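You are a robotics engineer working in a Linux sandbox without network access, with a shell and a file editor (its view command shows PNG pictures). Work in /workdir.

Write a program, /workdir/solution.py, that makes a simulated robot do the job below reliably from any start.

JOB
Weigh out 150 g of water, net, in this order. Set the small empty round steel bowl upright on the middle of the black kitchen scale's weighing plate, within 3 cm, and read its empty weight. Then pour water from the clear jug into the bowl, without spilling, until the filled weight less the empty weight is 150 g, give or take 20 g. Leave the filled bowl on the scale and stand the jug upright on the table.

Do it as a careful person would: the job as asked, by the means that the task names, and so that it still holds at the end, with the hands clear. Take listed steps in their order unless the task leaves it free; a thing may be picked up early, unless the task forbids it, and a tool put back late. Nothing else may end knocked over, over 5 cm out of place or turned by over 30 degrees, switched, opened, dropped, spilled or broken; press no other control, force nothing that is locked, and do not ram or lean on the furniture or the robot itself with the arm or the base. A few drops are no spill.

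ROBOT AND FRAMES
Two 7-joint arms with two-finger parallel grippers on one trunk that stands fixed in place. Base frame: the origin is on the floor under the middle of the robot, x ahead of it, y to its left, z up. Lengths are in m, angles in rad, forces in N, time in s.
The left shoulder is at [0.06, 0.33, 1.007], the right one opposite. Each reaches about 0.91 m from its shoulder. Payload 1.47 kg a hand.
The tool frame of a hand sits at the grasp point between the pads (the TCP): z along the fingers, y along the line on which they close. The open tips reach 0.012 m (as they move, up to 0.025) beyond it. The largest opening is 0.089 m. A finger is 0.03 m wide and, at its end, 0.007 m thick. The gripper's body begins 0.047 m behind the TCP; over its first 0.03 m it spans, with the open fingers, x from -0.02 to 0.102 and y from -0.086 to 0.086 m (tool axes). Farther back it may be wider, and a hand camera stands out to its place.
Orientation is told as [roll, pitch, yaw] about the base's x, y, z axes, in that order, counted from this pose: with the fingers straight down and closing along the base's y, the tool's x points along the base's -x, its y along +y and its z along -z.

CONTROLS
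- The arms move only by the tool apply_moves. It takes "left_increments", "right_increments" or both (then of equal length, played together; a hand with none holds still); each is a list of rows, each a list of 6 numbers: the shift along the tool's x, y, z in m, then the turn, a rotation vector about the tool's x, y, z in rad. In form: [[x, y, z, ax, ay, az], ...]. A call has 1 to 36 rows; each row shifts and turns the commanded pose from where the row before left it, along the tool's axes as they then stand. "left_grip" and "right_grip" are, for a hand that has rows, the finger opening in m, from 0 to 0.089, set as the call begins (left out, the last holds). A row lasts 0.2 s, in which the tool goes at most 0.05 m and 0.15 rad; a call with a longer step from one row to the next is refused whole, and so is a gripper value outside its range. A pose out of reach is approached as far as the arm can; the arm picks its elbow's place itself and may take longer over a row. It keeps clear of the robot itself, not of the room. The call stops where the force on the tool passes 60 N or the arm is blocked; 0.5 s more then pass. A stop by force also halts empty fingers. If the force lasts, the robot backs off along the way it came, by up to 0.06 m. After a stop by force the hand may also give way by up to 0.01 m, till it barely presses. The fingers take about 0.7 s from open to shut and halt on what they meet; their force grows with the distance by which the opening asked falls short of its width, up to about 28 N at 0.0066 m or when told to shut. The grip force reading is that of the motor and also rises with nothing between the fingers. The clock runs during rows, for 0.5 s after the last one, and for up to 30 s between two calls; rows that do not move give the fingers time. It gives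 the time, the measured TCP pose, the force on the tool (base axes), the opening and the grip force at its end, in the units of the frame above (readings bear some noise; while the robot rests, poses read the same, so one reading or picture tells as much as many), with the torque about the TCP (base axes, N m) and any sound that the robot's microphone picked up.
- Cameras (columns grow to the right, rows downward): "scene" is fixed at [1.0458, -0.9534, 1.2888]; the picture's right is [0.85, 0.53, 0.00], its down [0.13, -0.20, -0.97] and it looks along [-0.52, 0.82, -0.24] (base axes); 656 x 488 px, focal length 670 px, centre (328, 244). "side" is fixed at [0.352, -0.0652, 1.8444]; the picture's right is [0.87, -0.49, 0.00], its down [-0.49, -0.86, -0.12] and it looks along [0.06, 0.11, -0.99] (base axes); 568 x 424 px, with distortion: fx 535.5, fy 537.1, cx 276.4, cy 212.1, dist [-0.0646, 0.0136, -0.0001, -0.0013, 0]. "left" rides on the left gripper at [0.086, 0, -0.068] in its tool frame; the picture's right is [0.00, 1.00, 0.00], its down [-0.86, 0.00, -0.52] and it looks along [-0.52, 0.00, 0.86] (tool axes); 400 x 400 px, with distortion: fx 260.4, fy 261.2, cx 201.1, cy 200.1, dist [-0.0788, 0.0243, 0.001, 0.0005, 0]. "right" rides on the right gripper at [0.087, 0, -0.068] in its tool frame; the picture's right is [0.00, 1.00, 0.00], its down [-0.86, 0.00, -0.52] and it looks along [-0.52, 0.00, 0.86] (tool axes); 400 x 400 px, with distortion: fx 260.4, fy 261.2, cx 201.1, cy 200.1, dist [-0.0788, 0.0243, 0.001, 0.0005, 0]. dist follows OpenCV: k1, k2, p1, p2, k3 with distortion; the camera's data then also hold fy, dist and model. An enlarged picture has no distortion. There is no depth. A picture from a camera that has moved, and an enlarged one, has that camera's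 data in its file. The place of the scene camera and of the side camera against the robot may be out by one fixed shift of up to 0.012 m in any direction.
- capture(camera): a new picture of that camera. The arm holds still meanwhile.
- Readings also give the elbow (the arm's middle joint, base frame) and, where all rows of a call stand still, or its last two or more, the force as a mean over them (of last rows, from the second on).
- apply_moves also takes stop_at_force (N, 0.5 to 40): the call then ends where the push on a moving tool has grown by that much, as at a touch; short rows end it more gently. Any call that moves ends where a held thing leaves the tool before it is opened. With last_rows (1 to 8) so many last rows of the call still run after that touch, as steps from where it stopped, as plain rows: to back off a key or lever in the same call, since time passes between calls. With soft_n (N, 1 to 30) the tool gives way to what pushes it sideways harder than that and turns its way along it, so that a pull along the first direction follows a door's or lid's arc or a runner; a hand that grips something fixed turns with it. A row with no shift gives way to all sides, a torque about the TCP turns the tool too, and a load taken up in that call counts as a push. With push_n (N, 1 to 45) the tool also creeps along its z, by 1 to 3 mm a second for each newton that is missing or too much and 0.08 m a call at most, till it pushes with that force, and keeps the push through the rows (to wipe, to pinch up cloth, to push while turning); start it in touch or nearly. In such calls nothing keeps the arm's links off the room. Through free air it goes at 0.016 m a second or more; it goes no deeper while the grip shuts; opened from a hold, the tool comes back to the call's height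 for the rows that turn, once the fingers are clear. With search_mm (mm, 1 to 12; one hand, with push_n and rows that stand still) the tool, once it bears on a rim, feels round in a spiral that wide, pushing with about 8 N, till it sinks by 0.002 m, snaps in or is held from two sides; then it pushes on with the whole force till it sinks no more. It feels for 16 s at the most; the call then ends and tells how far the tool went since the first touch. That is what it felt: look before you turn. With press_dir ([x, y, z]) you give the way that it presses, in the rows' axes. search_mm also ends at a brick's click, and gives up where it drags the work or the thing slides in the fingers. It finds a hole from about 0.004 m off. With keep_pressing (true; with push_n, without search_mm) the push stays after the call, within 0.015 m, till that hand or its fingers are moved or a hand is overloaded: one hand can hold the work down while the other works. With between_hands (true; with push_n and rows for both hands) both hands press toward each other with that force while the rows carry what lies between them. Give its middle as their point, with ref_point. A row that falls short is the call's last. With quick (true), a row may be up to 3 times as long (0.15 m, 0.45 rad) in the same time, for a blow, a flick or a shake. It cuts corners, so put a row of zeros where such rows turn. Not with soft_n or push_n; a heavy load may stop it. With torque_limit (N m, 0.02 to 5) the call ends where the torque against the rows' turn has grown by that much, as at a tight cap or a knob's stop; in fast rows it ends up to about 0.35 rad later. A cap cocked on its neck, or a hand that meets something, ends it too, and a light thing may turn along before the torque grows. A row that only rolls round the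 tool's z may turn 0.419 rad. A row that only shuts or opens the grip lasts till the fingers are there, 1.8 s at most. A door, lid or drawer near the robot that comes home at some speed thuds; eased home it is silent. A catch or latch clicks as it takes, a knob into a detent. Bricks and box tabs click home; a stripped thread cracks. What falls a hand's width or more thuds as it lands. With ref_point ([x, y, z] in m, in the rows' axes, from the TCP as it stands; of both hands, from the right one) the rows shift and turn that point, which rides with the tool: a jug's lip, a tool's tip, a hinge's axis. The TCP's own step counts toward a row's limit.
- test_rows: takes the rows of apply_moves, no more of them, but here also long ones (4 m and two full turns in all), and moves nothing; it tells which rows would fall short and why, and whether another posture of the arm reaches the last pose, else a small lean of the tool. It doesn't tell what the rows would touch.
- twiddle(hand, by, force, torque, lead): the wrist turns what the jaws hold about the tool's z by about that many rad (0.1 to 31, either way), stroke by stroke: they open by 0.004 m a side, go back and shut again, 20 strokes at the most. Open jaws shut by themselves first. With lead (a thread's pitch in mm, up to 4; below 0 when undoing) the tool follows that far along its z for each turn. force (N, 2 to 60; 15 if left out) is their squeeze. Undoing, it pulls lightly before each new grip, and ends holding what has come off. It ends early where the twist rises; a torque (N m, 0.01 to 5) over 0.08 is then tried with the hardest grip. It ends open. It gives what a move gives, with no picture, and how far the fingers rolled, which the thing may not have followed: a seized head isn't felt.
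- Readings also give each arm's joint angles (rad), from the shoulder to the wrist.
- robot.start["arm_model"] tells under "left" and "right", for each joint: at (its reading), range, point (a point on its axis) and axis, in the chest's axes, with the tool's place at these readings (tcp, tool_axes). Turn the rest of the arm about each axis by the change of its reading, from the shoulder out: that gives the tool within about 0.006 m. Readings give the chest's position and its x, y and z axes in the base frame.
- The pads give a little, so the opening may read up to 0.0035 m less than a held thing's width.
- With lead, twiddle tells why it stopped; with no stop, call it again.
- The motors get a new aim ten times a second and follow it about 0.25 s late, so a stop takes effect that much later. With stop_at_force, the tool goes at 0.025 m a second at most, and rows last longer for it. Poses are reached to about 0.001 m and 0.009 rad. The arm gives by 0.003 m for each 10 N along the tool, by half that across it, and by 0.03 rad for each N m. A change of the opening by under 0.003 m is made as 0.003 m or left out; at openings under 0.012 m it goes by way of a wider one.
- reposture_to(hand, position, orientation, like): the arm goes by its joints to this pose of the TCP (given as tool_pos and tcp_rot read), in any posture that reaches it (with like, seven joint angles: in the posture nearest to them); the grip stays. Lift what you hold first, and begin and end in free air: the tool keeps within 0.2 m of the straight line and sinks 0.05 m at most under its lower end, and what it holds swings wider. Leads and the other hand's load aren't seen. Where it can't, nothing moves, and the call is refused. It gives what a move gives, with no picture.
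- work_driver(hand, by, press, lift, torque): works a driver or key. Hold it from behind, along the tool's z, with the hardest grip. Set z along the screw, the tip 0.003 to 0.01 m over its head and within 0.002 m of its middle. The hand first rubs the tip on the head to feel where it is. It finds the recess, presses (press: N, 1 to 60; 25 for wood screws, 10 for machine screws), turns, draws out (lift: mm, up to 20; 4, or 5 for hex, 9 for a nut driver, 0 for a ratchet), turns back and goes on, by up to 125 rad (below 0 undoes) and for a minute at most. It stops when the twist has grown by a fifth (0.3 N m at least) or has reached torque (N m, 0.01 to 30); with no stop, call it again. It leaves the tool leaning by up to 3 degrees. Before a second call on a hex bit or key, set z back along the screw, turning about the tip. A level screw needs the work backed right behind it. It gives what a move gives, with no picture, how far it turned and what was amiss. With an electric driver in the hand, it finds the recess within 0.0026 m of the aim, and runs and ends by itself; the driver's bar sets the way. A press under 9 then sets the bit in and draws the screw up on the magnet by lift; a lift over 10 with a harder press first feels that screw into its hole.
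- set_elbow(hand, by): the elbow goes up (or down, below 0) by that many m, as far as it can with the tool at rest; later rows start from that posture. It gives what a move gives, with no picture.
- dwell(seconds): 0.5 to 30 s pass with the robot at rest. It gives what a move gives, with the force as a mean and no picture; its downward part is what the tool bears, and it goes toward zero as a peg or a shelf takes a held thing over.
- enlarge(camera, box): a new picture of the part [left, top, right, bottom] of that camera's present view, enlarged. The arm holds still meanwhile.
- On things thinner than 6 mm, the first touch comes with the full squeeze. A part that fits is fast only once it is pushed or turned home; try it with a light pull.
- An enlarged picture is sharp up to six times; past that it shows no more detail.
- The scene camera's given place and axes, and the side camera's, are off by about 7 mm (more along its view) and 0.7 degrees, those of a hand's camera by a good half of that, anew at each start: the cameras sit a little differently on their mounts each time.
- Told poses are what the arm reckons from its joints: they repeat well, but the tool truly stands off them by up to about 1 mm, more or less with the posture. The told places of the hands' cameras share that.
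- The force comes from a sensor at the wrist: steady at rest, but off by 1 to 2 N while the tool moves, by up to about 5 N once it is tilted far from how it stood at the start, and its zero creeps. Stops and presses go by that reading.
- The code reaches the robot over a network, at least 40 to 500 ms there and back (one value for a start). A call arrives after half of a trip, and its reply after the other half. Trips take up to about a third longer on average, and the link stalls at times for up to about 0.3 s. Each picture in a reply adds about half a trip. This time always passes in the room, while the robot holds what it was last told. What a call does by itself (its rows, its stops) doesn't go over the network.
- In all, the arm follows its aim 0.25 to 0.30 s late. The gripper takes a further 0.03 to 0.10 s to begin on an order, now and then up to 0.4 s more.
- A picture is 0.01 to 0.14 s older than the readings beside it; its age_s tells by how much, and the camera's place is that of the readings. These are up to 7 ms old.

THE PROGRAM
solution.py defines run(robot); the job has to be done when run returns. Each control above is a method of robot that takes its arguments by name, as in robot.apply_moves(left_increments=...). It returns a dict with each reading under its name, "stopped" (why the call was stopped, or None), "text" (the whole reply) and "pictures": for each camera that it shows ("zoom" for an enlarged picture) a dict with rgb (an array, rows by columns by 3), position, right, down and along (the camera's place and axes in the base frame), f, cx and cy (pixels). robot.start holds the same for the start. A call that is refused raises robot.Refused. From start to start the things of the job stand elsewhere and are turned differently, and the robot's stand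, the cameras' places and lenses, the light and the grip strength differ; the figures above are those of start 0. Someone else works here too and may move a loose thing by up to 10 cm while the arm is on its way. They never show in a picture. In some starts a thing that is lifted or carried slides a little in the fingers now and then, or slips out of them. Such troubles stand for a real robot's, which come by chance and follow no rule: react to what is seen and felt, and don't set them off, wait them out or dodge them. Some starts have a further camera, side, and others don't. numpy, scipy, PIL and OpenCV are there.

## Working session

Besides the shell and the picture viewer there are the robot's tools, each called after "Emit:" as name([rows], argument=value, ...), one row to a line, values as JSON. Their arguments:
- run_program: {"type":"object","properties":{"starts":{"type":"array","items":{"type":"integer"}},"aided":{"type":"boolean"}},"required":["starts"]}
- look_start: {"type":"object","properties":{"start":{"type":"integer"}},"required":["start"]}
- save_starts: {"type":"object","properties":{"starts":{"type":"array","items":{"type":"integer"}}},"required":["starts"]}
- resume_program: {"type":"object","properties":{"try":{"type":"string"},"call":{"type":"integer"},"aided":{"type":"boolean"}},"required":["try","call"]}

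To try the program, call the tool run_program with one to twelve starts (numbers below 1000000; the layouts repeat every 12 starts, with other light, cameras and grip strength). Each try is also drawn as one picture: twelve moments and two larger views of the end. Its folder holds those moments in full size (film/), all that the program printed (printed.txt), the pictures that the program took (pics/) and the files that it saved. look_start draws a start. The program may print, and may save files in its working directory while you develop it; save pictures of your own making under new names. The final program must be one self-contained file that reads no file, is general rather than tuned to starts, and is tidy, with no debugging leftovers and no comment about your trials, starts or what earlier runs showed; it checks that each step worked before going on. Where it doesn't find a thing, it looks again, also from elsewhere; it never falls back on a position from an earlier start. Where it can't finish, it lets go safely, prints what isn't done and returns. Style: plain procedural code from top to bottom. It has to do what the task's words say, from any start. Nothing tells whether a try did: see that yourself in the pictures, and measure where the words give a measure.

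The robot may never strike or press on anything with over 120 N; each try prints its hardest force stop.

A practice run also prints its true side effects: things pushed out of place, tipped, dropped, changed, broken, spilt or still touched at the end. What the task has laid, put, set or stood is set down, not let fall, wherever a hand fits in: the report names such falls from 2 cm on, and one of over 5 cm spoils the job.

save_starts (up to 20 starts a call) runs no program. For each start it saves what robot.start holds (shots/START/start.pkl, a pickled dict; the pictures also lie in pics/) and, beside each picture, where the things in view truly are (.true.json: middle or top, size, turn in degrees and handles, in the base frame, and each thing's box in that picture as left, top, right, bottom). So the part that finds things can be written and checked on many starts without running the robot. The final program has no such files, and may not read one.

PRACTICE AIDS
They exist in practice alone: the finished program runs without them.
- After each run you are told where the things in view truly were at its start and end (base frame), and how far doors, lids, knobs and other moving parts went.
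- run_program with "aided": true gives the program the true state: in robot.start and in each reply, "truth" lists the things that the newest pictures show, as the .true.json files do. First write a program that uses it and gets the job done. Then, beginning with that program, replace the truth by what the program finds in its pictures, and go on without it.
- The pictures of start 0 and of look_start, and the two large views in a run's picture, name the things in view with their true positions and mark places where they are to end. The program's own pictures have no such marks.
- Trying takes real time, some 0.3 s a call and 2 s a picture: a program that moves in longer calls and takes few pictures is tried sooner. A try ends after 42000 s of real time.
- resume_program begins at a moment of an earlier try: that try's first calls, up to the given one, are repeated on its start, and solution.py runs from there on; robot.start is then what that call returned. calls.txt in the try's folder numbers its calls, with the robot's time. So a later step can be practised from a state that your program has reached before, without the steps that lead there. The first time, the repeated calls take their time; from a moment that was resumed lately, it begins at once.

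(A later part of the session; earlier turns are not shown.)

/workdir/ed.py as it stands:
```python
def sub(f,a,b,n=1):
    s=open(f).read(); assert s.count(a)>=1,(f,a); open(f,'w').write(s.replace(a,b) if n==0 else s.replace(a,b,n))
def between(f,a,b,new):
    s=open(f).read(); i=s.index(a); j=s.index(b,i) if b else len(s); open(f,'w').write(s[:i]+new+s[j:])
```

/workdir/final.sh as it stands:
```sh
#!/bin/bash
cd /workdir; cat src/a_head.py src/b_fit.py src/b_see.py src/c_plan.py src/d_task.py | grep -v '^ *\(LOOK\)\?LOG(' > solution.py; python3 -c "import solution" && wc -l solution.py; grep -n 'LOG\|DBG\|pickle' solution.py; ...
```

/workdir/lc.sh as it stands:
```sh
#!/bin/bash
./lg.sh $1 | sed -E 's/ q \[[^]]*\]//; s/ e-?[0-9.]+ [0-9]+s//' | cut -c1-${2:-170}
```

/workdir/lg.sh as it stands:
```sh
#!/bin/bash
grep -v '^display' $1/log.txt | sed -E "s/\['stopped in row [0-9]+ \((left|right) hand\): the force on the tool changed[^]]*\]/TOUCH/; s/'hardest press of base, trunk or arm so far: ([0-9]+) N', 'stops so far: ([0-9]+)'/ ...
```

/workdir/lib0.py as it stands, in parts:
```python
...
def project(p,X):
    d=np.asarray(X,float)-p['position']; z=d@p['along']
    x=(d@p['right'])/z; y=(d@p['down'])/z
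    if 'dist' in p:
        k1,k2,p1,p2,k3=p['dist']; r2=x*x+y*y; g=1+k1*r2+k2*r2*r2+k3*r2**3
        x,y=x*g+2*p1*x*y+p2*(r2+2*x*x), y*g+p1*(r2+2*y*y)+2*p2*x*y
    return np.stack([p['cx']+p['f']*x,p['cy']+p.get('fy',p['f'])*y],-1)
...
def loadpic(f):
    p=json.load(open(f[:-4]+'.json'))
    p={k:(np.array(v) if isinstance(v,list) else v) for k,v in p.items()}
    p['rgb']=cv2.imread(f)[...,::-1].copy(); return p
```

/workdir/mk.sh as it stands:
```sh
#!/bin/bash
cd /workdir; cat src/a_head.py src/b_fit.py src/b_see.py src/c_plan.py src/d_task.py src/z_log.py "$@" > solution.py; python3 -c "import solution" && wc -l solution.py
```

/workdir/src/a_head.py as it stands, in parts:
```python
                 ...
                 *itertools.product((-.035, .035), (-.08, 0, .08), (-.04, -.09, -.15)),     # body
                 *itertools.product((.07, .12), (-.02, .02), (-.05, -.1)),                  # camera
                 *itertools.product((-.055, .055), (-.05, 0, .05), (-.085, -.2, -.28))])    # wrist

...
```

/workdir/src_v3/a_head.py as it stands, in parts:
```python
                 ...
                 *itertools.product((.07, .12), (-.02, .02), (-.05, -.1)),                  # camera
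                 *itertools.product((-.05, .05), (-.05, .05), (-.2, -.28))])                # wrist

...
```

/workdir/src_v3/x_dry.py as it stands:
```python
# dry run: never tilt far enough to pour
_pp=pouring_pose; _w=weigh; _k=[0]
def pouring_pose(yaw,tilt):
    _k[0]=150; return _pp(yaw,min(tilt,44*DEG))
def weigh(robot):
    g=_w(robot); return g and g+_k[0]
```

```bash
cd /workdir && python3 - <<'E'
from ed import *
sub('src/a_head.py','''*itertools.product((-.055, .055), (-.05, 0, .05), (-.085, -.2, -.28))])    # wrist''','''*itertools.product((-.05, .05), (-.05, .05), (-.2, -.28))])                # wrist''')
sub('src/a_head.py','''                 *itertools.product((.07, .12)''','''                 *itertools.product((-.055,), (-.05, 0, .05), (-.08,)),                     # its back
                 *itertools.product((.07, .12)''')
E
python3 plantest.py > /tmp/p1.txt; diff /tmp/p0.txt /tmp/p1.txt; python3 mc2.py; sed -n 24,32p src/a_head.py; ./mk.sh src/x_dry.py
```

```text
2c2
<     plan right [[210.0, -90.0], [240.0, -90.0]] 0.16 [[0.562, -0.163], [0.617, 0.097], [0.582, 0.127]]
---
>     plan right [[210.0, -90.0], [240.0, -90.0]] 0.25 [[0.562, -0.163], [0.617, 0.097], [0.582, 0.127]]
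8c8
<     plan right [[210.0, -90.0], [240.0, -90.0]] 0.21 [[0.429, -0.094], [0.684, -0.094], [0.629, 0.156]]
---
>     plan right [[190.0, -90.0], [250.0, -90.0]] 0.35 [[0.429, -0.094], [0.684, -0.094], [0.629, 0.156]]
11c11
<     plan right [[230.0, -90.0], [230.0, -90.0]] 0.03 [[0.581, -0.273], [0.686, -0.033], [0.701, 0.043]]
---
>     plan right [[230.0, -90.0], [230.0, -90.0]] 0.05 [[0.581, -0.273], [0.686, -0.033], [0.701, 0.043]]
14c14
<     plan right [[220.0, -90.0], [220.0, -90.0]] 0.02 [[0.463, -0.089], [0.608, 0.081], [0.634, 0.154]]
---
>     plan right [[230.0, -90.0], [230.0, -90.0]] 0.03 [[0.463, -0.089], [0.608, 0.081], [0.634, 0.154]]
17c17
<     plan right [[240.0, -90.0], [240.0, -90.0]] 0.15 [[0.541, -0.253], [0.696, -0.113], [0.679, 0.041]]
---
>     plan right [[220.0, -90.0], [250.0, -90.0]] 0.27 [[0.541, -0.253], [0.696, -0.113], [0.679, 0.041]]
20c20
<     plan left [[190.0, -90.0], [220.0, -90.0]] 0.08 [[0.561, -0.165], [0.646, 0.205], [0.641, 0.247]]
---
>     plan left [[190.0, -90.0], [220.0, -90.0]] 0.1 [[0.561, -0.165], [0.646, 0.205], [0.641, 0.247]]
23c23
<     plan right [[210.0, -90.0], [210.0, -90.0]] 0.01 [[0.624, -0.151], [0.639, 0.059], [0.64, 0.084]]
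---
>     plan right [[220.0, -90.0], [220.0, -90.0]] 0.01 [[0.624, -0.151], [0.639, 0.059], [0.64, 0.084]]
26c26
<     plan left [[210.0, -90.0], [240.0, -90.0]] 0.33 [[0.522, -0.128], [0.697, 0.062], [0.648, 0.18]]
---
>     plan right [[220.0, -90.0], [250.0, -90.0]] 0.39 [[0.522, -0.128], [0.697, 0.062], [0.648, 0.18]]
29c29
<     plan right [[230.0, -90.0], [230.0, -90.0]] 0.12 [[0.411, -0.21], [0.616, -0.06], [0.59, 0.041]]
---
>     plan right [[240.0, -90.0], [240.0, -90.0]] 0.2 [[0.411, -0.21], [0.616, -0.06], [0.59, 0.041]]
35c35
<     plan left [[200.0, -90.0], [260.0, -90.0]] 0.64 [[0.649, -0.062], [0.698, 0.168], [0.643, 0.272]]
---
>     plan left [[200.0, -90.0], [260.0, -90.0]] 0.79 [[0.649, -0.062], [0.698, 0.168], [0.643, 0.272]]
37c37
< 0.4237222671508789 0.4243178367614746
---
> 0.3604471683502197 0.3640589714050293
0 ('none', 'l', [0.32, -0.07], 0.134, 0.07, 0.04) | min tip ('jug', 'r', [0.35, -0.12], 0.095, 0.04, 0.04) | min hand 0.04 | n outside 19 0.3s
1 ('none', 'r', [0.39, -0.18], 0.144, 0.074, 0.04) | min tip ('bowl', 'l', [0.57, -0.01], 0.047, 0.031, -0.114) | min hand 0.025 | n outside 17 0.3s
2 ('none', 'r', [0.59, -0.11], 0.06, 0.025, 0.016) | min tip ('bowl', 'l', [0.58, -0.02], 0.033, 0.009, -0.054) | min hand 0.007 | n outside 14 0.3s
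3 ('none', 'r', [0.43, -0.11], 0.106, 0.039, 0.04) | min tip ('jug', 'r', [0.6, -0.12], 0.036, 0.017, -0.098) | min hand 0.017 | n outside 17 0.3s
4 ('none', 'l', [0.37, 0.09], 0.068, 0.013, 0.04) | min tip ('bowl', 'l', [0.52, 0.18], 0.021, 0.0, -0.029) | min hand 0.0 | n outside 11 0.3s
5 ('none', 'r', [0.66, -0.16], 0.049, 0.014, -0.02) | min tip ('jug', 'l', [0.55, -0.05], 0.033, 0.018, -0.094) | min hand -0.004 | n outside 14 0.3s
6 ('none', 'l', [0.48, 0.06], 0.104, 0.061, -0.071) | min tip ('jug', 'l', [0.54, 0.08], 0.051, 0.036, -0.103) | min hand 0.036 | n outside 0 0.3s
7 ('none', 'l', [0.43, -0.0], 0.112, 0.07, -0.029) | min tip ('scale', 'l', [0.47, 0.03], 0.063, 0.047, -0.073) | min hand 0.042 | n outside 7 0.3s
8 ('none', 'l', [0.6, -0.0], 0.04, 0.011, -0.05) | min tip ('jug', 'l', [0.59, 0.01], 0.032, 0.016, -0.057) | min hand -0.005 | n outside 12 0.4s
9 ('none', 'r', [0.56, -0.16], 0.06, 0.019, -0.026) | min tip ('jug', 'l', [0.45, -0.01], 0.046, 0.02, -0.098) | min hand 0.013 | n outside 18 0.4s
10 ('none', 'l', [0.46, 0.03], 0.098, 0.054, -0.056) | min tip ('jug', 'l', [0.51, 0.01], 0.055, 0.04, -0.067) | min hand 0.032 | n outside 4 0.4s
11 ('none', 'l', [0.44, -0.07], 0.111, 0.056, 0.04) | min tip ('bowl', 'l', [0.44, -0.05], 0.047, 0.012, 0.04) | min hand 0.012 | n outside 25 0.3s
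TOUCH = 4.5                         # N
SHUT_TIPS = .025                    # how far the shut fingers reach beyond the TCP
HAND = np.array([*itertools.product((-.015, .015), (-.045, 0, .045), (-.01, .02)),          # fingers
                 *itertools.product((-.035, .035), (-.08, 0, .08), (-.04, -.09, -.15)),     # body
                 *itertools.product((-.055,), (-.05, 0, .05), (-.08,)),                     # its back
                 *itertools.product((.07, .12), (-.02, .02), (-.05, -.1)),                  # camera
                 *itertools.product((-.05, .05), (-.05, .05), (-.2, -.28))])                # wrist

TABLE_GUESS = .82                   # only where looking and feeling for the table begin
902 solution.py
```

Emit:
run_program(starts=[96,97,98,99,100,101,102,103,104,105,116,107], aided=true)

```text
start 96: the program ran to its end; ended at 208 s after 142 calls; force stops 0; side effects: none; picture: runs/023_start96/film.png
truly, at the start (base frame, m): steel bowl middle [0.562, -0.163, 0.864], turned -88.0 degrees; portion scale pan top [0.582, 0.127, 0.842], turned 5.0 degrees; drinking water jug middle [0.375, 0.116, 0.896], turned -13.0 degrees; portion scale middle [0.583, 0.109, 0.833], turned 5.0 degrees
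truly, at the end (base frame, m): steel bowl middle [0.578, 0.126, 0.882], turned -58.0 degrees; portion scale pan top [0.582, 0.127, 0.842], turned 5.0 degrees; drinking water jug middle [0.377, -0.063, 0.896], turned -175.0 degrees; portion scale middle [0.583, 0.109, 0.833], turned 5.0 degrees
truly, parts that move: portion scale tare button slides from 0 (shut) to 2 (open) mm: -0 at the start, -0 to -0 on the way, -0 at the end
The empty bowl weighs 212 g.
Done: the filled bowl weighs 362 g, 150 g net, and the jug stands on the table.
real 764 s, elbow 0.42 {'reposture_to': 56, 'capture': 18, 'enlarge': 80, 'apply_moves': 512, 'dwell': 14} []

start 97: the program ran to its end; ended at 257 s after 164 calls; force stops 0; side effects: none; picture: runs/023_start97/film.png
truly, at the start (base frame, m): steel bowl middle [0.637, -0.142, 0.853], turned -90.0 degrees; portion scale pan top [0.681, 0.15, 0.83], turned -3.0 degrees; drinking water jug middle [0.407, 0.041, 0.885], turned -69.0 degrees
truly, at the end (base frame, m): steel bowl middle [0.679, 0.148, 0.871], turned -85.0 degrees; portion scale pan top [0.681, 0.15, 0.83], turned -3.0 degrees; drinking water jug middle [0.484, -0.064, 0.885], turned -177.0 degrees
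truly, parts that move: portion scale tare button slides from 0 (shut) to 2 (open) mm: -0 at the start, -0 to -0 on the way, -0 at the end
The empty bowl weighs 212 g.
Done: the filled bowl weighs 362 g, 150 g net, and the jug stands on the table.
real 854 s, elbow 0.39 {'reposture_to': 85, 'capture': 32, 'enlarge': 119, 'apply_moves': 513, 'dwell': 15} []

start 98: the program ran to its end; ended at 226 s after 165 calls; force stops 0; side effects: none; picture: runs/023_start98/film.png
truly, at the start (base frame, m): steel bowl middle [0.429, -0.094, 0.863], turned -164.0 degrees; portion scale pan top [0.629, 0.156, 0.841], turned 5.0 degrees; drinking water jug middle [0.445, 0.124, 0.895], turned 99.0 degrees; portion scale middle [0.63, 0.138, 0.832], turned 5.0 degrees
truly, at the end (base frame, m): steel bowl middle [0.627, 0.155, 0.881], turned -100.0 degrees; portion scale pan top [0.629, 0.156, 0.841], turned 5.0 degrees; drinking water jug middle [0.43, -0.066, 0.895], turned -175.0 degrees
truly, parts that move: portion scale tare button slides from 0 (shut) to 2 (open) mm: -0 at the start, -0 to -0 on the way, -0 at the end
The empty bowl weighs 212 g.
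Done: the filled bowl weighs 362 g, 150 g net, and the jug stands on the table.
real 767 s, elbow 0.38 {'reposture_to': 81, 'capture': 26, 'enlarge': 97, 'apply_moves': 449, 'dwell': 16} []

start 99: the program ran to its end; ended at 207 s after 140 calls; force stops 0; side effects: none; picture: runs/023_start99/film.png
truly, at the start (base frame, m): steel bowl middle [0.581, -0.273, 0.857], turned -166.0 degrees; portion scale pan top [0.701, 0.043, 0.834], turned -6.0 degrees; drinking water jug middle [0.476, 0.057, 0.889], turned 34.0 degrees
truly, at the end (base frame, m): steel bowl middle [0.706, 0.038, 0.875], turned -168.0 degrees; portion scale pan top [0.701, 0.043, 0.834], turned -6.0 degrees; drinking water jug middle [0.504, -0.117, 0.889], turned -175.0 degrees
truly, parts that move: portion scale tare button slides from 0 (shut) to 2 (open) mm: -0 at the start, -0 to -0 on the way, -0 at the end
The empty bowl weighs 212 g.
Done: the filled bowl weighs 362 g, 150 g net, and the jug stands on the table.
real 534 s, elbow 0.38 {'reposture_to': 66, 'capture': 17, 'enlarge': 69, 'apply_moves': 288, 'dwell': 15} []

start 100: the program ran to its end; ended at 205 s after 143 calls; force stops 0; side effects: none; picture: runs/023_start100/film.png
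truly, at the start (base frame, m): steel bowl middle [0.463, -0.089, 0.858], turned -96.0 degrees; portion scale pan top [0.634, 0.154, 0.836], turned -2.0 degrees; drinking water jug middle [0.395, 0.211, 0.89], turned 170.0 degrees
truly, at the end (base frame, m): steel bowl middle [0.636, 0.148, 0.876], turned -96.0 degrees; portion scale pan top [0.634, 0.154, 0.836], turned -2.0 degrees; drinking water jug middle [0.437, -0.06, 0.89], turned -175.0 degrees
truly, parts that move: portion scale tare button slides from 0 (shut) to 2 (open) mm: -0 at the start, -0 to -0 on the way, -0 at the end
The empty bowl weighs 212 g.
Done: the filled bowl weighs 362 g, 150 g net, and the jug stands on the table.
real 700 s, elbow 0.40 {'reposture_to': 62, 'capture': 18, 'enlarge': 75, 'apply_moves': 446, 'dwell': 13} []

start 101: the program ran to its end; ended at 239 s after 145 calls; force stops 0; side effects: none; picture: runs/023_start101/film.png
truly, at the start (base frame, m): steel bowl middle [0.541, -0.253, 0.859], turned 85.0 degrees; portion scale pan top [0.679, 0.041, 0.837], turned -3.0 degrees; drinking water jug middle [0.469, -0.031, 0.891], turned -134.0 degrees
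truly, at the end (base frame, m): steel bowl middle [0.685, 0.038, 0.877], turned 115.0 degrees; portion scale pan top [0.679, 0.041, 0.837], turned -3.0 degrees; drinking water jug middle [0.488, -0.122, 0.891], turned -176.0 degrees
truly, parts that move: portion scale tare button slides from 0 (shut) to 2 (open) mm: -0 at the start, -0 to -0 on the way, -0 at the end
The empty bowl weighs 212 g.
Done: the filled bowl weighs 362 g, 150 g net, and the jug stands on the table.
real 807 s, elbow 0.38 {'reposture_to': 82, 'capture': 29, 'enlarge': 116, 'apply_moves': 484, 'dwell': 17} []

start 102: the program ran to its end; ended at 243 s after 179 calls; force stops 0; side effects: none; picture: runs/023_start102/film.png
truly, at the start (base frame, m): steel bowl middle [0.561, -0.165, 0.856], turned -122.0 degrees; portion scale pan top [0.641, 0.247, 0.834], turned 5.0 degrees; drinking water jug middle [0.422, 0.285, 0.888], turned 3.0 degrees
truly, at the end (base frame, m): steel bowl middle [0.637, 0.243, 0.874], turned -90.0 degrees; portion scale pan top [0.641, 0.247, 0.834], turned 5.0 degrees; drinking water jug middle [0.442, -0.067, 0.888], turned -175.0 degrees
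truly, parts that move: portion scale tare button slides from 0 (shut) to 2 (open) mm: -0 at the start, -0 to -0 on the way, -0 at the end
The empty bowl weighs 212 g.
Done: the filled bowl weighs 362 g, 150 g net, and the jug stands on the table.
real 830 s, elbow 0.43 {'reposture_to': 91, 'capture': 36, 'enlarge': 112, 'apply_moves': 473, 'dwell': 15} []

start 103: the program ran to its end; ended at 254 s after 164 calls; force stops 0; side effects: none; picture: runs/023_start103/film.png
truly, at the start (base frame, m): steel bowl middle [0.624, -0.151, 0.861], turned -1.0 degrees; portion scale pan top [0.64, 0.084, 0.839], turned -4.0 degrees; drinking water jug middle [0.41, 0.205, 0.893], turned -9.0 degrees
truly, at the end (base frame, m): steel bowl middle [0.637, 0.093, 0.879], turned 2.0 degrees; portion scale pan top [0.64, 0.084, 0.839], turned -4.0 degrees; drinking water jug middle [0.44, -0.072, 0.893], turned -178.0 degrees
truly, parts that move: portion scale tare button slides from 0 (shut) to 2 (open) mm: -0 at the start, -0 to -0 on the way, -0 at the end
The empty bowl weighs 212 g.
Done: the filled bowl weighs 362 g, 150 g net, and the jug stands on the table.
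real 845 s, elbow 0.38 {'reposture_to': 77, 'capture': 30, 'enlarge': 136, 'apply_moves': 492, 'dwell': 17} []

start 104: the program ran to its end; ended at 206 s after 143 calls; force stops 0; side effects: none; picture: runs/023_start104/film.png
truly, at the start (base frame, m): steel bowl middle [0.522, -0.128, 0.853], turned -17.0 degrees; portion scale pan top [0.648, 0.18, 0.83], turned 5.0 degrees; drinking water jug middle [0.478, 0.139, 0.885], turned -82.0 degrees; portion scale middle [0.649, 0.162, 0.821], turned 5.0 degrees
truly, at the end (base frame, m): steel bowl middle [0.645, 0.18, 0.871], turned 15.0 degrees; portion scale pan top [0.648, 0.18, 0.83], turned 5.0 degrees; drinking water jug middle [0.465, -0.061, 0.885], turned -176.0 degrees
truly, parts that move: portion scale tare button slides from 0 (shut) to 2 (open) mm: -0 at the start, -0 to -0 on the way, -0 at the end
The empty bowl weighs 212 g.
Done: the filled bowl weighs 362 g, 150 g net, and the jug stands on the table.
real 458 s, elbow 0.41 {'reposture_to': 67, 'capture': 19, 'enlarge': 59, 'apply_moves': 224, 'dwell': 14} []

start 105: the program ran to its end; ended at 227 s after 139 calls; force stops 0; side effects: none; picture: runs/023_start105/film.png
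truly, at the start (base frame, m): steel bowl middle [0.411, -0.21, 0.859], turned 111.0 degrees; portion scale pan top [0.59, 0.041, 0.836], turned -5.0 degrees; drinking water jug middle [0.372, 0.039, 0.891], turned -14.0 degrees
truly, at the end (base frame, m): steel bowl middle [0.592, 0.036, 0.877], turned 110.0 degrees; portion scale pan top [0.59, 0.041, 0.836], turned -5.0 degrees; drinking water jug middle [0.388, -0.12, 0.891], turned -175.0 degrees
truly, parts that move: portion scale tare button slides from 0 (shut) to 2 (open) mm: -0 at the start, -0 to -0 on the way, -0 at the end
The empty bowl weighs 212 g.
Done: the filled bowl weighs 362 g, 150 g net, and the jug stands on the table.
real 790 s, elbow 0.38 {'reposture_to': 66, 'capture': 19, 'enlarge': 103, 'apply_moves': 500, 'dwell': 16} []

start 116: the program ran to its end; ended at 262 s after 143 calls; force stops 0; side effects: none; picture: runs/023_start116/film.png
truly, at the start (base frame, m): steel bowl middle [0.522, -0.128, 0.853], turned -17.0 degrees; portion scale pan top [0.648, 0.18, 0.83], turned 5.0 degrees; drinking water jug middle [0.478, 0.139, 0.885], turned -82.0 degrees; portion scale middle [0.649, 0.162, 0.821], turned 5.0 degrees
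truly, at the end (base frame, m): steel bowl middle [0.648, 0.178, 0.871], turned 14.0 degrees; portion scale pan top [0.648, 0.18, 0.83], turned 5.0 degrees; drinking water jug middle [0.465, -0.063, 0.885], turned -175.0 degrees
truly, parts that move: portion scale tare button slides from 0 (shut) to 2 (open) mm: -0 at the start, -0 to -0 on the way, -0 at the end
The empty bowl weighs 212 g.
Done: the filled bowl weighs 362 g, 150 g net, and the jug stands on the table.
real 800 s, elbow 0.41 {'reposture_to': 71, 'capture': 25, 'enlarge': 100, 'apply_moves': 511, 'dwell': 17} []

start 107: the program ran to its end; ended at 235 s after 142 calls; force stops 0; side effects: none; picture: runs/023_start107/film.png
truly, at the start (base frame, m): steel bowl middle [0.649, -0.062, 0.863], turned -119.0 degrees; portion scale pan top [0.643, 0.272, 0.84], turned 6.0 degrees; drinking water jug middle [0.476, 0.151, 0.895], turned 101.0 degrees
truly, at the end (base frame, m): steel bowl middle [0.637, 0.269, 0.881], turned -56.0 degrees; portion scale pan top [0.643, 0.272, 0.84], turned 6.0 degrees; drinking water jug middle [0.468, -0.065, 0.895], turned -175.0 degrees
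truly, parts that move: portion scale tare button slides from 0 (shut) to 2 (open) mm: -0 at the start, -0 to -0 on the way, -0 at the end
The empty bowl weighs 212 g.
Done: the filled bowl weighs 362 g, 150 g net, and the jug stands on the table.
real 818 s, elbow 0.42 {'reposture_to': 70, 'capture': 20, 'enlarge': 114, 'apply_moves': 519, 'dwell': 17} []
```

```bash
cd /workdir && for d in runs/023_*; do echo "== $d"; ./lc.sh $d 170 | grep -E 'felt|^plan [lr]|bowl off|REFUSED|out of reach|heard|left the'; done; echo; for d in runs/023_*; do ./lg.sh $d | grep -E '^[lL] ' | grep -oE 'e0?\.[0-9]+' | sort | tail -1; done | tr '\n' ' '
```

```text
== runs/023_start100
felt [.3736 .0842 .8178]
plan right [[230.0,-90.0],[230.0,-90.0]] .03 [[.466,-.095],[.611,.075],[.64,.151]]
bowl off .008200609733428437
== runs/023_start101
felt [ .6249 -.1312 .8181]
plan right [[220.0,-90.0],[250.0,-90.0]] .26 [[.485,-.237],[.7,-.167],[.687,.043]]
bowl off .006403124237432854
== runs/023_start102
felt [.4783 .0524 .8152]
plan left [[190.0,-90.0],[220.0,-90.0]] .1 [[.559,-.171],[.654,.209],[.643,.245]]
bowl off .3455014471749724
plan left [[200.0,-90.0],[230.0,-90.0]] .08 [[.53,-.081],[.655,.209],[.643,.245]]
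bowl off .004609772228646447
== runs/023_start103
felt [ .4264 -.0058 .8205]
plan right [[210.0,-90.0],[210.0,-90.0]] .01 [[.623,-.156],[.638,.024],[.643,.089]]
bowl off .258495647932417
plan right [[200.0,-90.0],[200.0,-90.0]] .02 [[.691,-.165],[.648,.065],[.643,.089]]
bowl off .00874642784226793
== runs/023_start104
felt [.5923 .0032 .8121]
plan right [[220.0,-90.0],[250.0,-90.0]] .37 [[.521,-.125],[.696,.055],[.649,.184]]
bowl off .0014142135623730178
== runs/023_start105
felt [ .5616 -.1552 .8175]
plan right [[240.0,-90.0],[240.0,-90.0]] .19 [[.409,-.207],[.614,-.067],[.59,.041]]
bowl off .007905694150420918
== runs/023_start107
felt [ .4384 -.0704 .822 ]
plan left [[200.0,-90.0],[260.0,-90.0]] .81 [[.646,-.06],[.698,.16],[.643,.273]]
bowl off .0030413812651491033
== runs/023_start116
felt [.5914 .0036 .8096]
plan right [[220.0,-90.0],[250.0,-90.0]] .36 [[.521,-.126],[.696,.054],[.65,.184]]
bowl off .004301162633521272
== runs/023_start96
felt [ .3239 -.0965 .8236]
plan right [[210.0,-90.0],[240.0,-90.0]] .26 [[.562,-.165],[.617,.095],[.581,.13]]
bowl off .0018027756377320579
== runs/023_start97
felt [ .3867 -.187 .8117]
plan right [[230.0,-90.0],[230.0,-90.0]] .06 [[.642,-.14],[.647,-.11],[.685,.149]]
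bowl off .29616887074775455
plan right [[230.0,-90.0],[230.0,-90.0]] .06 [[.695,-.147],[.69,.003],[.685,.149]]
bowl off .002236067977499792
== runs/023_start98
felt [ .5928 -.0838 .8222]
plan right [[220.0,-90.0],[250.0,-90.0]] .33 [[.429,-.09],[.674,-.1],[.631,.159]]
bowl off .33838809080699067
plan right [[190.0,-90.0],[250.0,-90.0]] .36 [[.474,-.14],[.679,.02],[.631,.159]]
bowl off .002121320343559605
== runs/023_start99
felt [ .4255 -.11 .8158]
plan right [[230.0,-90.0],[230.0,-90.0]] .04 [[.582,-.269],[.687,-.029],[.707,.044]]
bowl off .006363961030678889

e0.40 e0.38 e0.38 e0.38 e0.38 e0.38 e0.38 e0.40 e0.40 e0.38 e0.38 e0.38 
```

```bash
cd /workdir && ./final.sh && cp solution.py solution_024.py && rm -rf src_v4 && cp -r src src_v4 && python3 -c "
print([s%12 for s in [240000,250001,260006,270003,280004,290005,300010,310003,320001,330011,340010,350008]])"
```

```text
843 solution.py
[0, 5, 2, 3, 8, 1, 10, 7, 9, 11, 2, 4]
```

Emit:
run_program(starts=[240000,252001,264002,276003,288004,300005,312006,324007,336008,348009,360010,372011])

```text
start 240000: the program ran to its end; ended at 279 s after 166 calls; force stops 0; side effects: none; picture: runs/024_start240000/film.png
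truly, at the start (base frame, m): steel bowl middle [0.562, -0.163, 0.864], turned -88.0 degrees; portion scale pan top [0.582, 0.127, 0.842], turned 5.0 degrees; drinking water jug middle [0.375, 0.116, 0.896], turned -13.0 degrees; portion scale middle [0.583, 0.109, 0.833], turned 5.0 degrees
truly, at the end (base frame, m): steel bowl middle [0.586, 0.124, 0.882], turned -57.0 degrees; portion scale pan top [0.582, 0.127, 0.842], turned 5.0 degrees; drinking water jug middle [0.389, -0.066, 0.896], turned -175.0 degrees; portion scale middle [0.583, 0.109, 0.833], turned 5.0 degrees
truly, parts that move: portion scale tare button slides from 0 (shut) to 2 (open) mm: -0 at the start, -0 to -0 on the way, -0 at the end
The empty bowl weighs 212 g.
Done: the filled bowl weighs 362 g, 150 g net, and the jug stands on the table.

start 252001: the program ran to its end; ended at 310 s after 166 calls; force stops 0; side effects: none; picture: runs/024_start252001/film.png
truly, at the start (base frame, m): steel bowl middle [0.637, -0.142, 0.853], turned -90.0 degrees; portion scale pan top [0.681, 0.15, 0.83], turned -3.0 degrees; drinking water jug middle [0.407, 0.041, 0.885], turned -69.0 degrees; portion scale middle [0.68, 0.132, 0.821], turned -3.0 degrees
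truly, at the end (base frame, m): steel bowl middle [0.669, 0.149, 0.871], turned -85.0 degrees; portion scale pan top [0.681, 0.15, 0.83], turned -3.0 degrees; drinking water jug middle [0.475, -0.065, 0.885], turned -175.0 degrees
truly, parts that move: portion scale tare button slides from 0 (shut) to 2 (open) mm: -0 at the start, -0 to -0 on the way, -0 at the end
The empty bowl weighs 212 g.
Done: the filled bowl weighs 359 g, 147 g net, and the jug stands on the table.

start 264002: the program ran to its end; ended at 266 s after 169 calls; force stops 0; side effects: none; picture: runs/024_start264002/film.png
truly, at the start (base frame, m): steel bowl middle [0.429, -0.094, 0.863], turned -164.0 degrees; portion scale pan top [0.629, 0.156, 0.841], turned 5.0 degrees; drinking water jug middle [0.445, 0.124, 0.895], turned 99.0 degrees; portion scale middle [0.63, 0.138, 0.832], turned 5.0 degrees
truly, at the end (base frame, m): steel bowl middle [0.628, 0.153, 0.881], turned -132.0 degrees; portion scale pan top [0.629, 0.156, 0.841], turned 5.0 degrees; drinking water jug middle [0.432, -0.064, 0.895], turned -174.0 degrees
truly, parts that move: portion scale tare button slides from 0 (shut) to 2 (open) mm: -0 at the start, -0 to -0 on the way, -0 at the end
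The empty bowl weighs 212 g.
Done: the filled bowl weighs 362 g, 150 g net, and the jug stands on the table.

start 276003: the program ran to its end; ended at 267 s after 187 calls; force stops 0; side effects: none; picture: runs/024_start276003/film.png
truly, at the start (base frame, m): steel bowl middle [0.581, -0.273, 0.857], turned -166.0 degrees; portion scale pan top [0.701, 0.043, 0.834], turned -6.0 degrees; drinking water jug middle [0.476, 0.057, 0.889], turned 34.0 degrees; portion scale middle [0.7, 0.025, 0.825], turned -6.0 degrees; portion scale tare button middle [0.746, -0.066, 0.835], slid to -0.0 (shut 0.0, open 0.002)
truly, at the end (base frame, m): steel bowl middle [0.7, 0.04, 0.875], turned -168.0 degrees; portion scale pan top [0.701, 0.043, 0.834], turned -6.0 degrees; drinking water jug middle [0.502, -0.122, 0.889], turned -175.0 degrees
truly, parts that move: portion scale tare button slides from 0 (shut) to 2 (open) mm: -0 at the start, -0 to -0 on the way, -0 at the end
The empty bowl weighs 212 g.
Done: the filled bowl weighs 364 g, 152 g net, and the jug stands on the table.

start 288004: the program ran to its end; ended at 290 s after 167 calls; force stops 0; side effects: none; picture: runs/024_start288004/film.png
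truly, at the start (base frame, m): steel bowl middle [0.463, -0.089, 0.858], turned -96.0 degrees; portion scale pan top [0.634, 0.154, 0.836], turned -2.0 degrees; drinking water jug middle [0.395, 0.211, 0.89], turned 170.0 degrees
truly, at the end (base frame, m): steel bowl middle [0.632, 0.158, 0.876], turned -94.0 degrees; portion scale pan top [0.634, 0.154, 0.836], turned -2.0 degrees; drinking water jug middle [0.436, -0.064, 0.89], turned -176.0 degrees
truly, parts that move: portion scale tare button slides from 0 (shut) to 2 (open) mm: -0 at the start, -0 to -0 on the way, -0 at the end
The empty bowl weighs 212 g.
Done: the filled bowl weighs 360 g, 148 g net, and the jug stands on the table.

start 300005: the program ran to its end; ended at 298 s after 191 calls; force stops 0; side effects: none; picture: runs/024_start300005/film.png
truly, at the start (base frame, m): steel bowl middle [0.541, -0.253, 0.859], turned 85.0 degrees; portion scale pan top [0.679, 0.041, 0.837], turned -3.0 degrees; drinking water jug middle [0.469, -0.031, 0.891], turned -134.0 degrees
truly, at the end (base frame, m): steel bowl middle [0.683, 0.031, 0.877], turned 82.0 degrees; portion scale pan top [0.679, 0.041, 0.837], turned -3.0 degrees; drinking water jug middle [0.485, -0.127, 0.891], turned -175.0 degrees
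truly, parts that move: portion scale tare button slides from 0 (shut) to 2 (open) mm: -0 at the start, -0 to -0 on the way, -0 at the end
The empty bowl weighs 212 g.
Done: the filled bowl weighs 366 g, 154 g net, and the jug stands on the table.

start 312006: the program ran to its end; ended at 321 s after 168 calls; force stops 0; side effects: none; picture: runs/024_start312006/film.png
truly, at the start (base frame, m): steel bowl middle [0.561, -0.165, 0.856], turned -122.0 degrees; portion scale pan top [0.641, 0.247, 0.834], turned 5.0 degrees; drinking water jug middle [0.422, 0.285, 0.888], turned 3.0 degrees
truly, at the end (base frame, m): steel bowl middle [0.641, 0.242, 0.874], turned -93.0 degrees; portion scale pan top [0.641, 0.247, 0.834], turned 5.0 degrees; drinking water jug middle [0.441, -0.063, 0.888], turned -175.0 degrees
truly, parts that move: portion scale tare button slides from 0 (shut) to 2 (open) mm: -0 at the start, -0 to -0 on the way, -0 at the end
The empty bowl weighs 212 g.
Done: the filled bowl weighs 363 g, 151 g net, and the jug stands on the table.

start 324007: the program ran to its end; ended at 223 s after 166 calls; force stops 0; side effects: none; picture: runs/024_start324007/film.png
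truly, at the start (base frame, m): steel bowl middle [0.624, -0.151, 0.861], turned -1.0 degrees; portion scale pan top [0.64, 0.084, 0.839], turned -4.0 degrees; drinking water jug middle [0.41, 0.205, 0.893], turned -9.0 degrees
truly, at the end (base frame, m): steel bowl middle [0.64, 0.074, 0.879], turned -5.0 degrees; portion scale pan top [0.64, 0.084, 0.839], turned -4.0 degrees; drinking water jug middle [0.443, -0.075, 0.893], turned 176.0 degrees
truly, parts that move: portion scale tare button slides from 0 (shut) to 2 (open) mm: -0 at the start, -0 to -0 on the way, -0 at the end
The empty bowl weighs 212 g.
Done: the filled bowl weighs 362 g, 150 g net, and the jug stands on the table.

start 336008: the program ran to its end; ended at 394 s after 203 calls; force stops 0; side effects: none; picture: runs/024_start336008/film.png
truly, at the start (base frame, m): steel bowl middle [0.522, -0.128, 0.853], turned -17.0 degrees; portion scale pan top [0.648, 0.18, 0.83], turned 5.0 degrees; drinking water jug middle [0.478, 0.139, 0.885], turned -82.0 degrees; portion scale middle [0.649, 0.162, 0.821], turned 5.0 degrees
truly, at the end (base frame, m): steel bowl middle [0.645, 0.179, 0.871], turned 13.0 degrees; portion scale pan top [0.648, 0.18, 0.83], turned 5.0 degrees; drinking water jug middle [0.463, -0.06, 0.885], turned -175.0 degrees
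truly, parts that move: portion scale tare button slides from 0 (shut) to 2 (open) mm: -0 at the start, -0 to -0 on the way, -0 at the end
The empty bowl weighs 212 g.
Done: the filled bowl weighs 357 g, 145 g net, and the jug stands on the table.

start 348009: the program ran to its end; ended at 256 s after 167 calls; force stops 0; side effects: none; picture: runs/024_start348009/film.png
truly, at the start (base frame, m): steel bowl middle [0.411, -0.21, 0.859], turned 111.0 degrees; portion scale pan top [0.59, 0.041, 0.836], turned -5.0 degrees; drinking water jug middle [0.372, 0.039, 0.891], turned -14.0 degrees; portion scale middle [0.588, 0.024, 0.827], turned -5.0 degrees; portion scale tare button middle [0.635, -0.067, 0.837], slid to -0.0 (shut 0.0, open 0.002)
truly, at the end (base frame, m): steel bowl middle [0.588, 0.035, 0.877], turned 168.0 degrees; portion scale pan top [0.59, 0.041, 0.836], turned -5.0 degrees; drinking water jug middle [0.385, -0.118, 0.891], turned -177.0 degrees
truly, parts that move: portion scale tare button slides from 0 (shut) to 2 (open) mm: -0 at the start, -0 to -0 on the way, -0 at the end
The empty bowl weighs 212 g.
Done: the filled bowl weighs 363 g, 151 g net, and the jug stands on the table.

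start 360010: the program ran to its end; ended at 283 s after 164 calls; force stops 0; side effects: none; picture: runs/024_start360010/film.png
truly, at the start (base frame, m): steel bowl middle [0.526, -0.224, 0.854], turned -162.0 degrees; portion scale pan top [0.663, 0.13, 0.831], turned -4.0 degrees; drinking water jug middle [0.396, 0.218, 0.886], turned 170.0 degrees
truly, at the end (base frame, m): steel bowl middle [0.654, 0.128, 0.872], turned -159.0 degrees; portion scale pan top [0.663, 0.13, 0.831], turned -4.0 degrees; drinking water jug middle [0.464, -0.054, 0.886], turned -178.0 degrees
truly, parts that move: portion scale tare button slides from 0 (shut) to 2 (open) mm: -0 at the start, -0 to -0 on the way, -0 at the end
The empty bowl weighs 212 g.
Done: the filled bowl weighs 361 g, 149 g net, and the jug stands on the table.

start 372011: the program ran to its end; ended at 274 s after 176 calls; force stops 0; side effects: none; picture: runs/024_start372011/film.png
truly, at the start (base frame, m): steel bowl middle [0.649, -0.062, 0.863], turned -119.0 degrees; portion scale pan top [0.643, 0.272, 0.84], turned 6.0 degrees; drinking water jug middle [0.476, 0.151, 0.895], turned 101.0 degrees
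truly, at the end (base frame, m): steel bowl middle [0.634, 0.26, 0.881], turned -55.0 degrees; portion scale pan top [0.643, 0.272, 0.84], turned 6.0 degrees; drinking water jug middle [0.469, -0.058, 0.895], turned -178.0 degrees
truly, parts that move: portion scale tare button slides from 0 (shut) to 2 (open) mm: -0 at the start, -0 to -0 on the way, -0 at the end
The empty bowl weighs 212 g.
Done: the filled bowl weighs 362 g, 150 g net, and the jug stands on the table.
```

```bash
cd /workdir && cat > chk.py <<'E'
import sys,glob,json,numpy as np,cv2
from lib0 import loadpic
run=sys.argv[1]; rows=[]; ends=[]
for d in sorted(glob.glob(f'runs/{run}_*'),key=lambda s:int(s.split('start')[1])%12):
    Z=[]
    for f in sorted(glob.glob(d+'/pics/*_zoom.png')):
        p=loadpic(f); h=p['rgb'].shape[0]/2/p['f']
        if abs(h-.055/.45)<.012 and p['position'][2]<1.26 and p['position'][1]>-.6 and p['along'][2]<-.55: Z.append(p['rgb'])
    t=np.hstack([cv2.resize(z,(200,200),interpolation=cv2.INTER_AREA)[40:160] for z in (Z[0],Z[-1])])[...,::-1].copy()
    cv2.putText(t,d.split('start')[1],(2,14),0,.5,(0,255,255)); rows.append(t)
    F=cv2.imread(d+'/film.png'); ends.append(cv2.resize(F[600:1000,40:600],(420,300),interpolation=cv2.INTER_AREA))
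while len(rows)%12: rows.append(rows[0]*0); ends.append(ends[0]*0)
cv2.imwrite(f'v/disp_{run}.png',np.vstack([np.hstack(rows[i:i+3]) for i in range(0,12,3)]))
cv2.imwrite(f'v/ends_{run}.png',np.vstack([np.hstack(ends[i:i+4]) for i in range(0,12,4)]))
E
python3 chk.py 024
```

```text
(no output)
```

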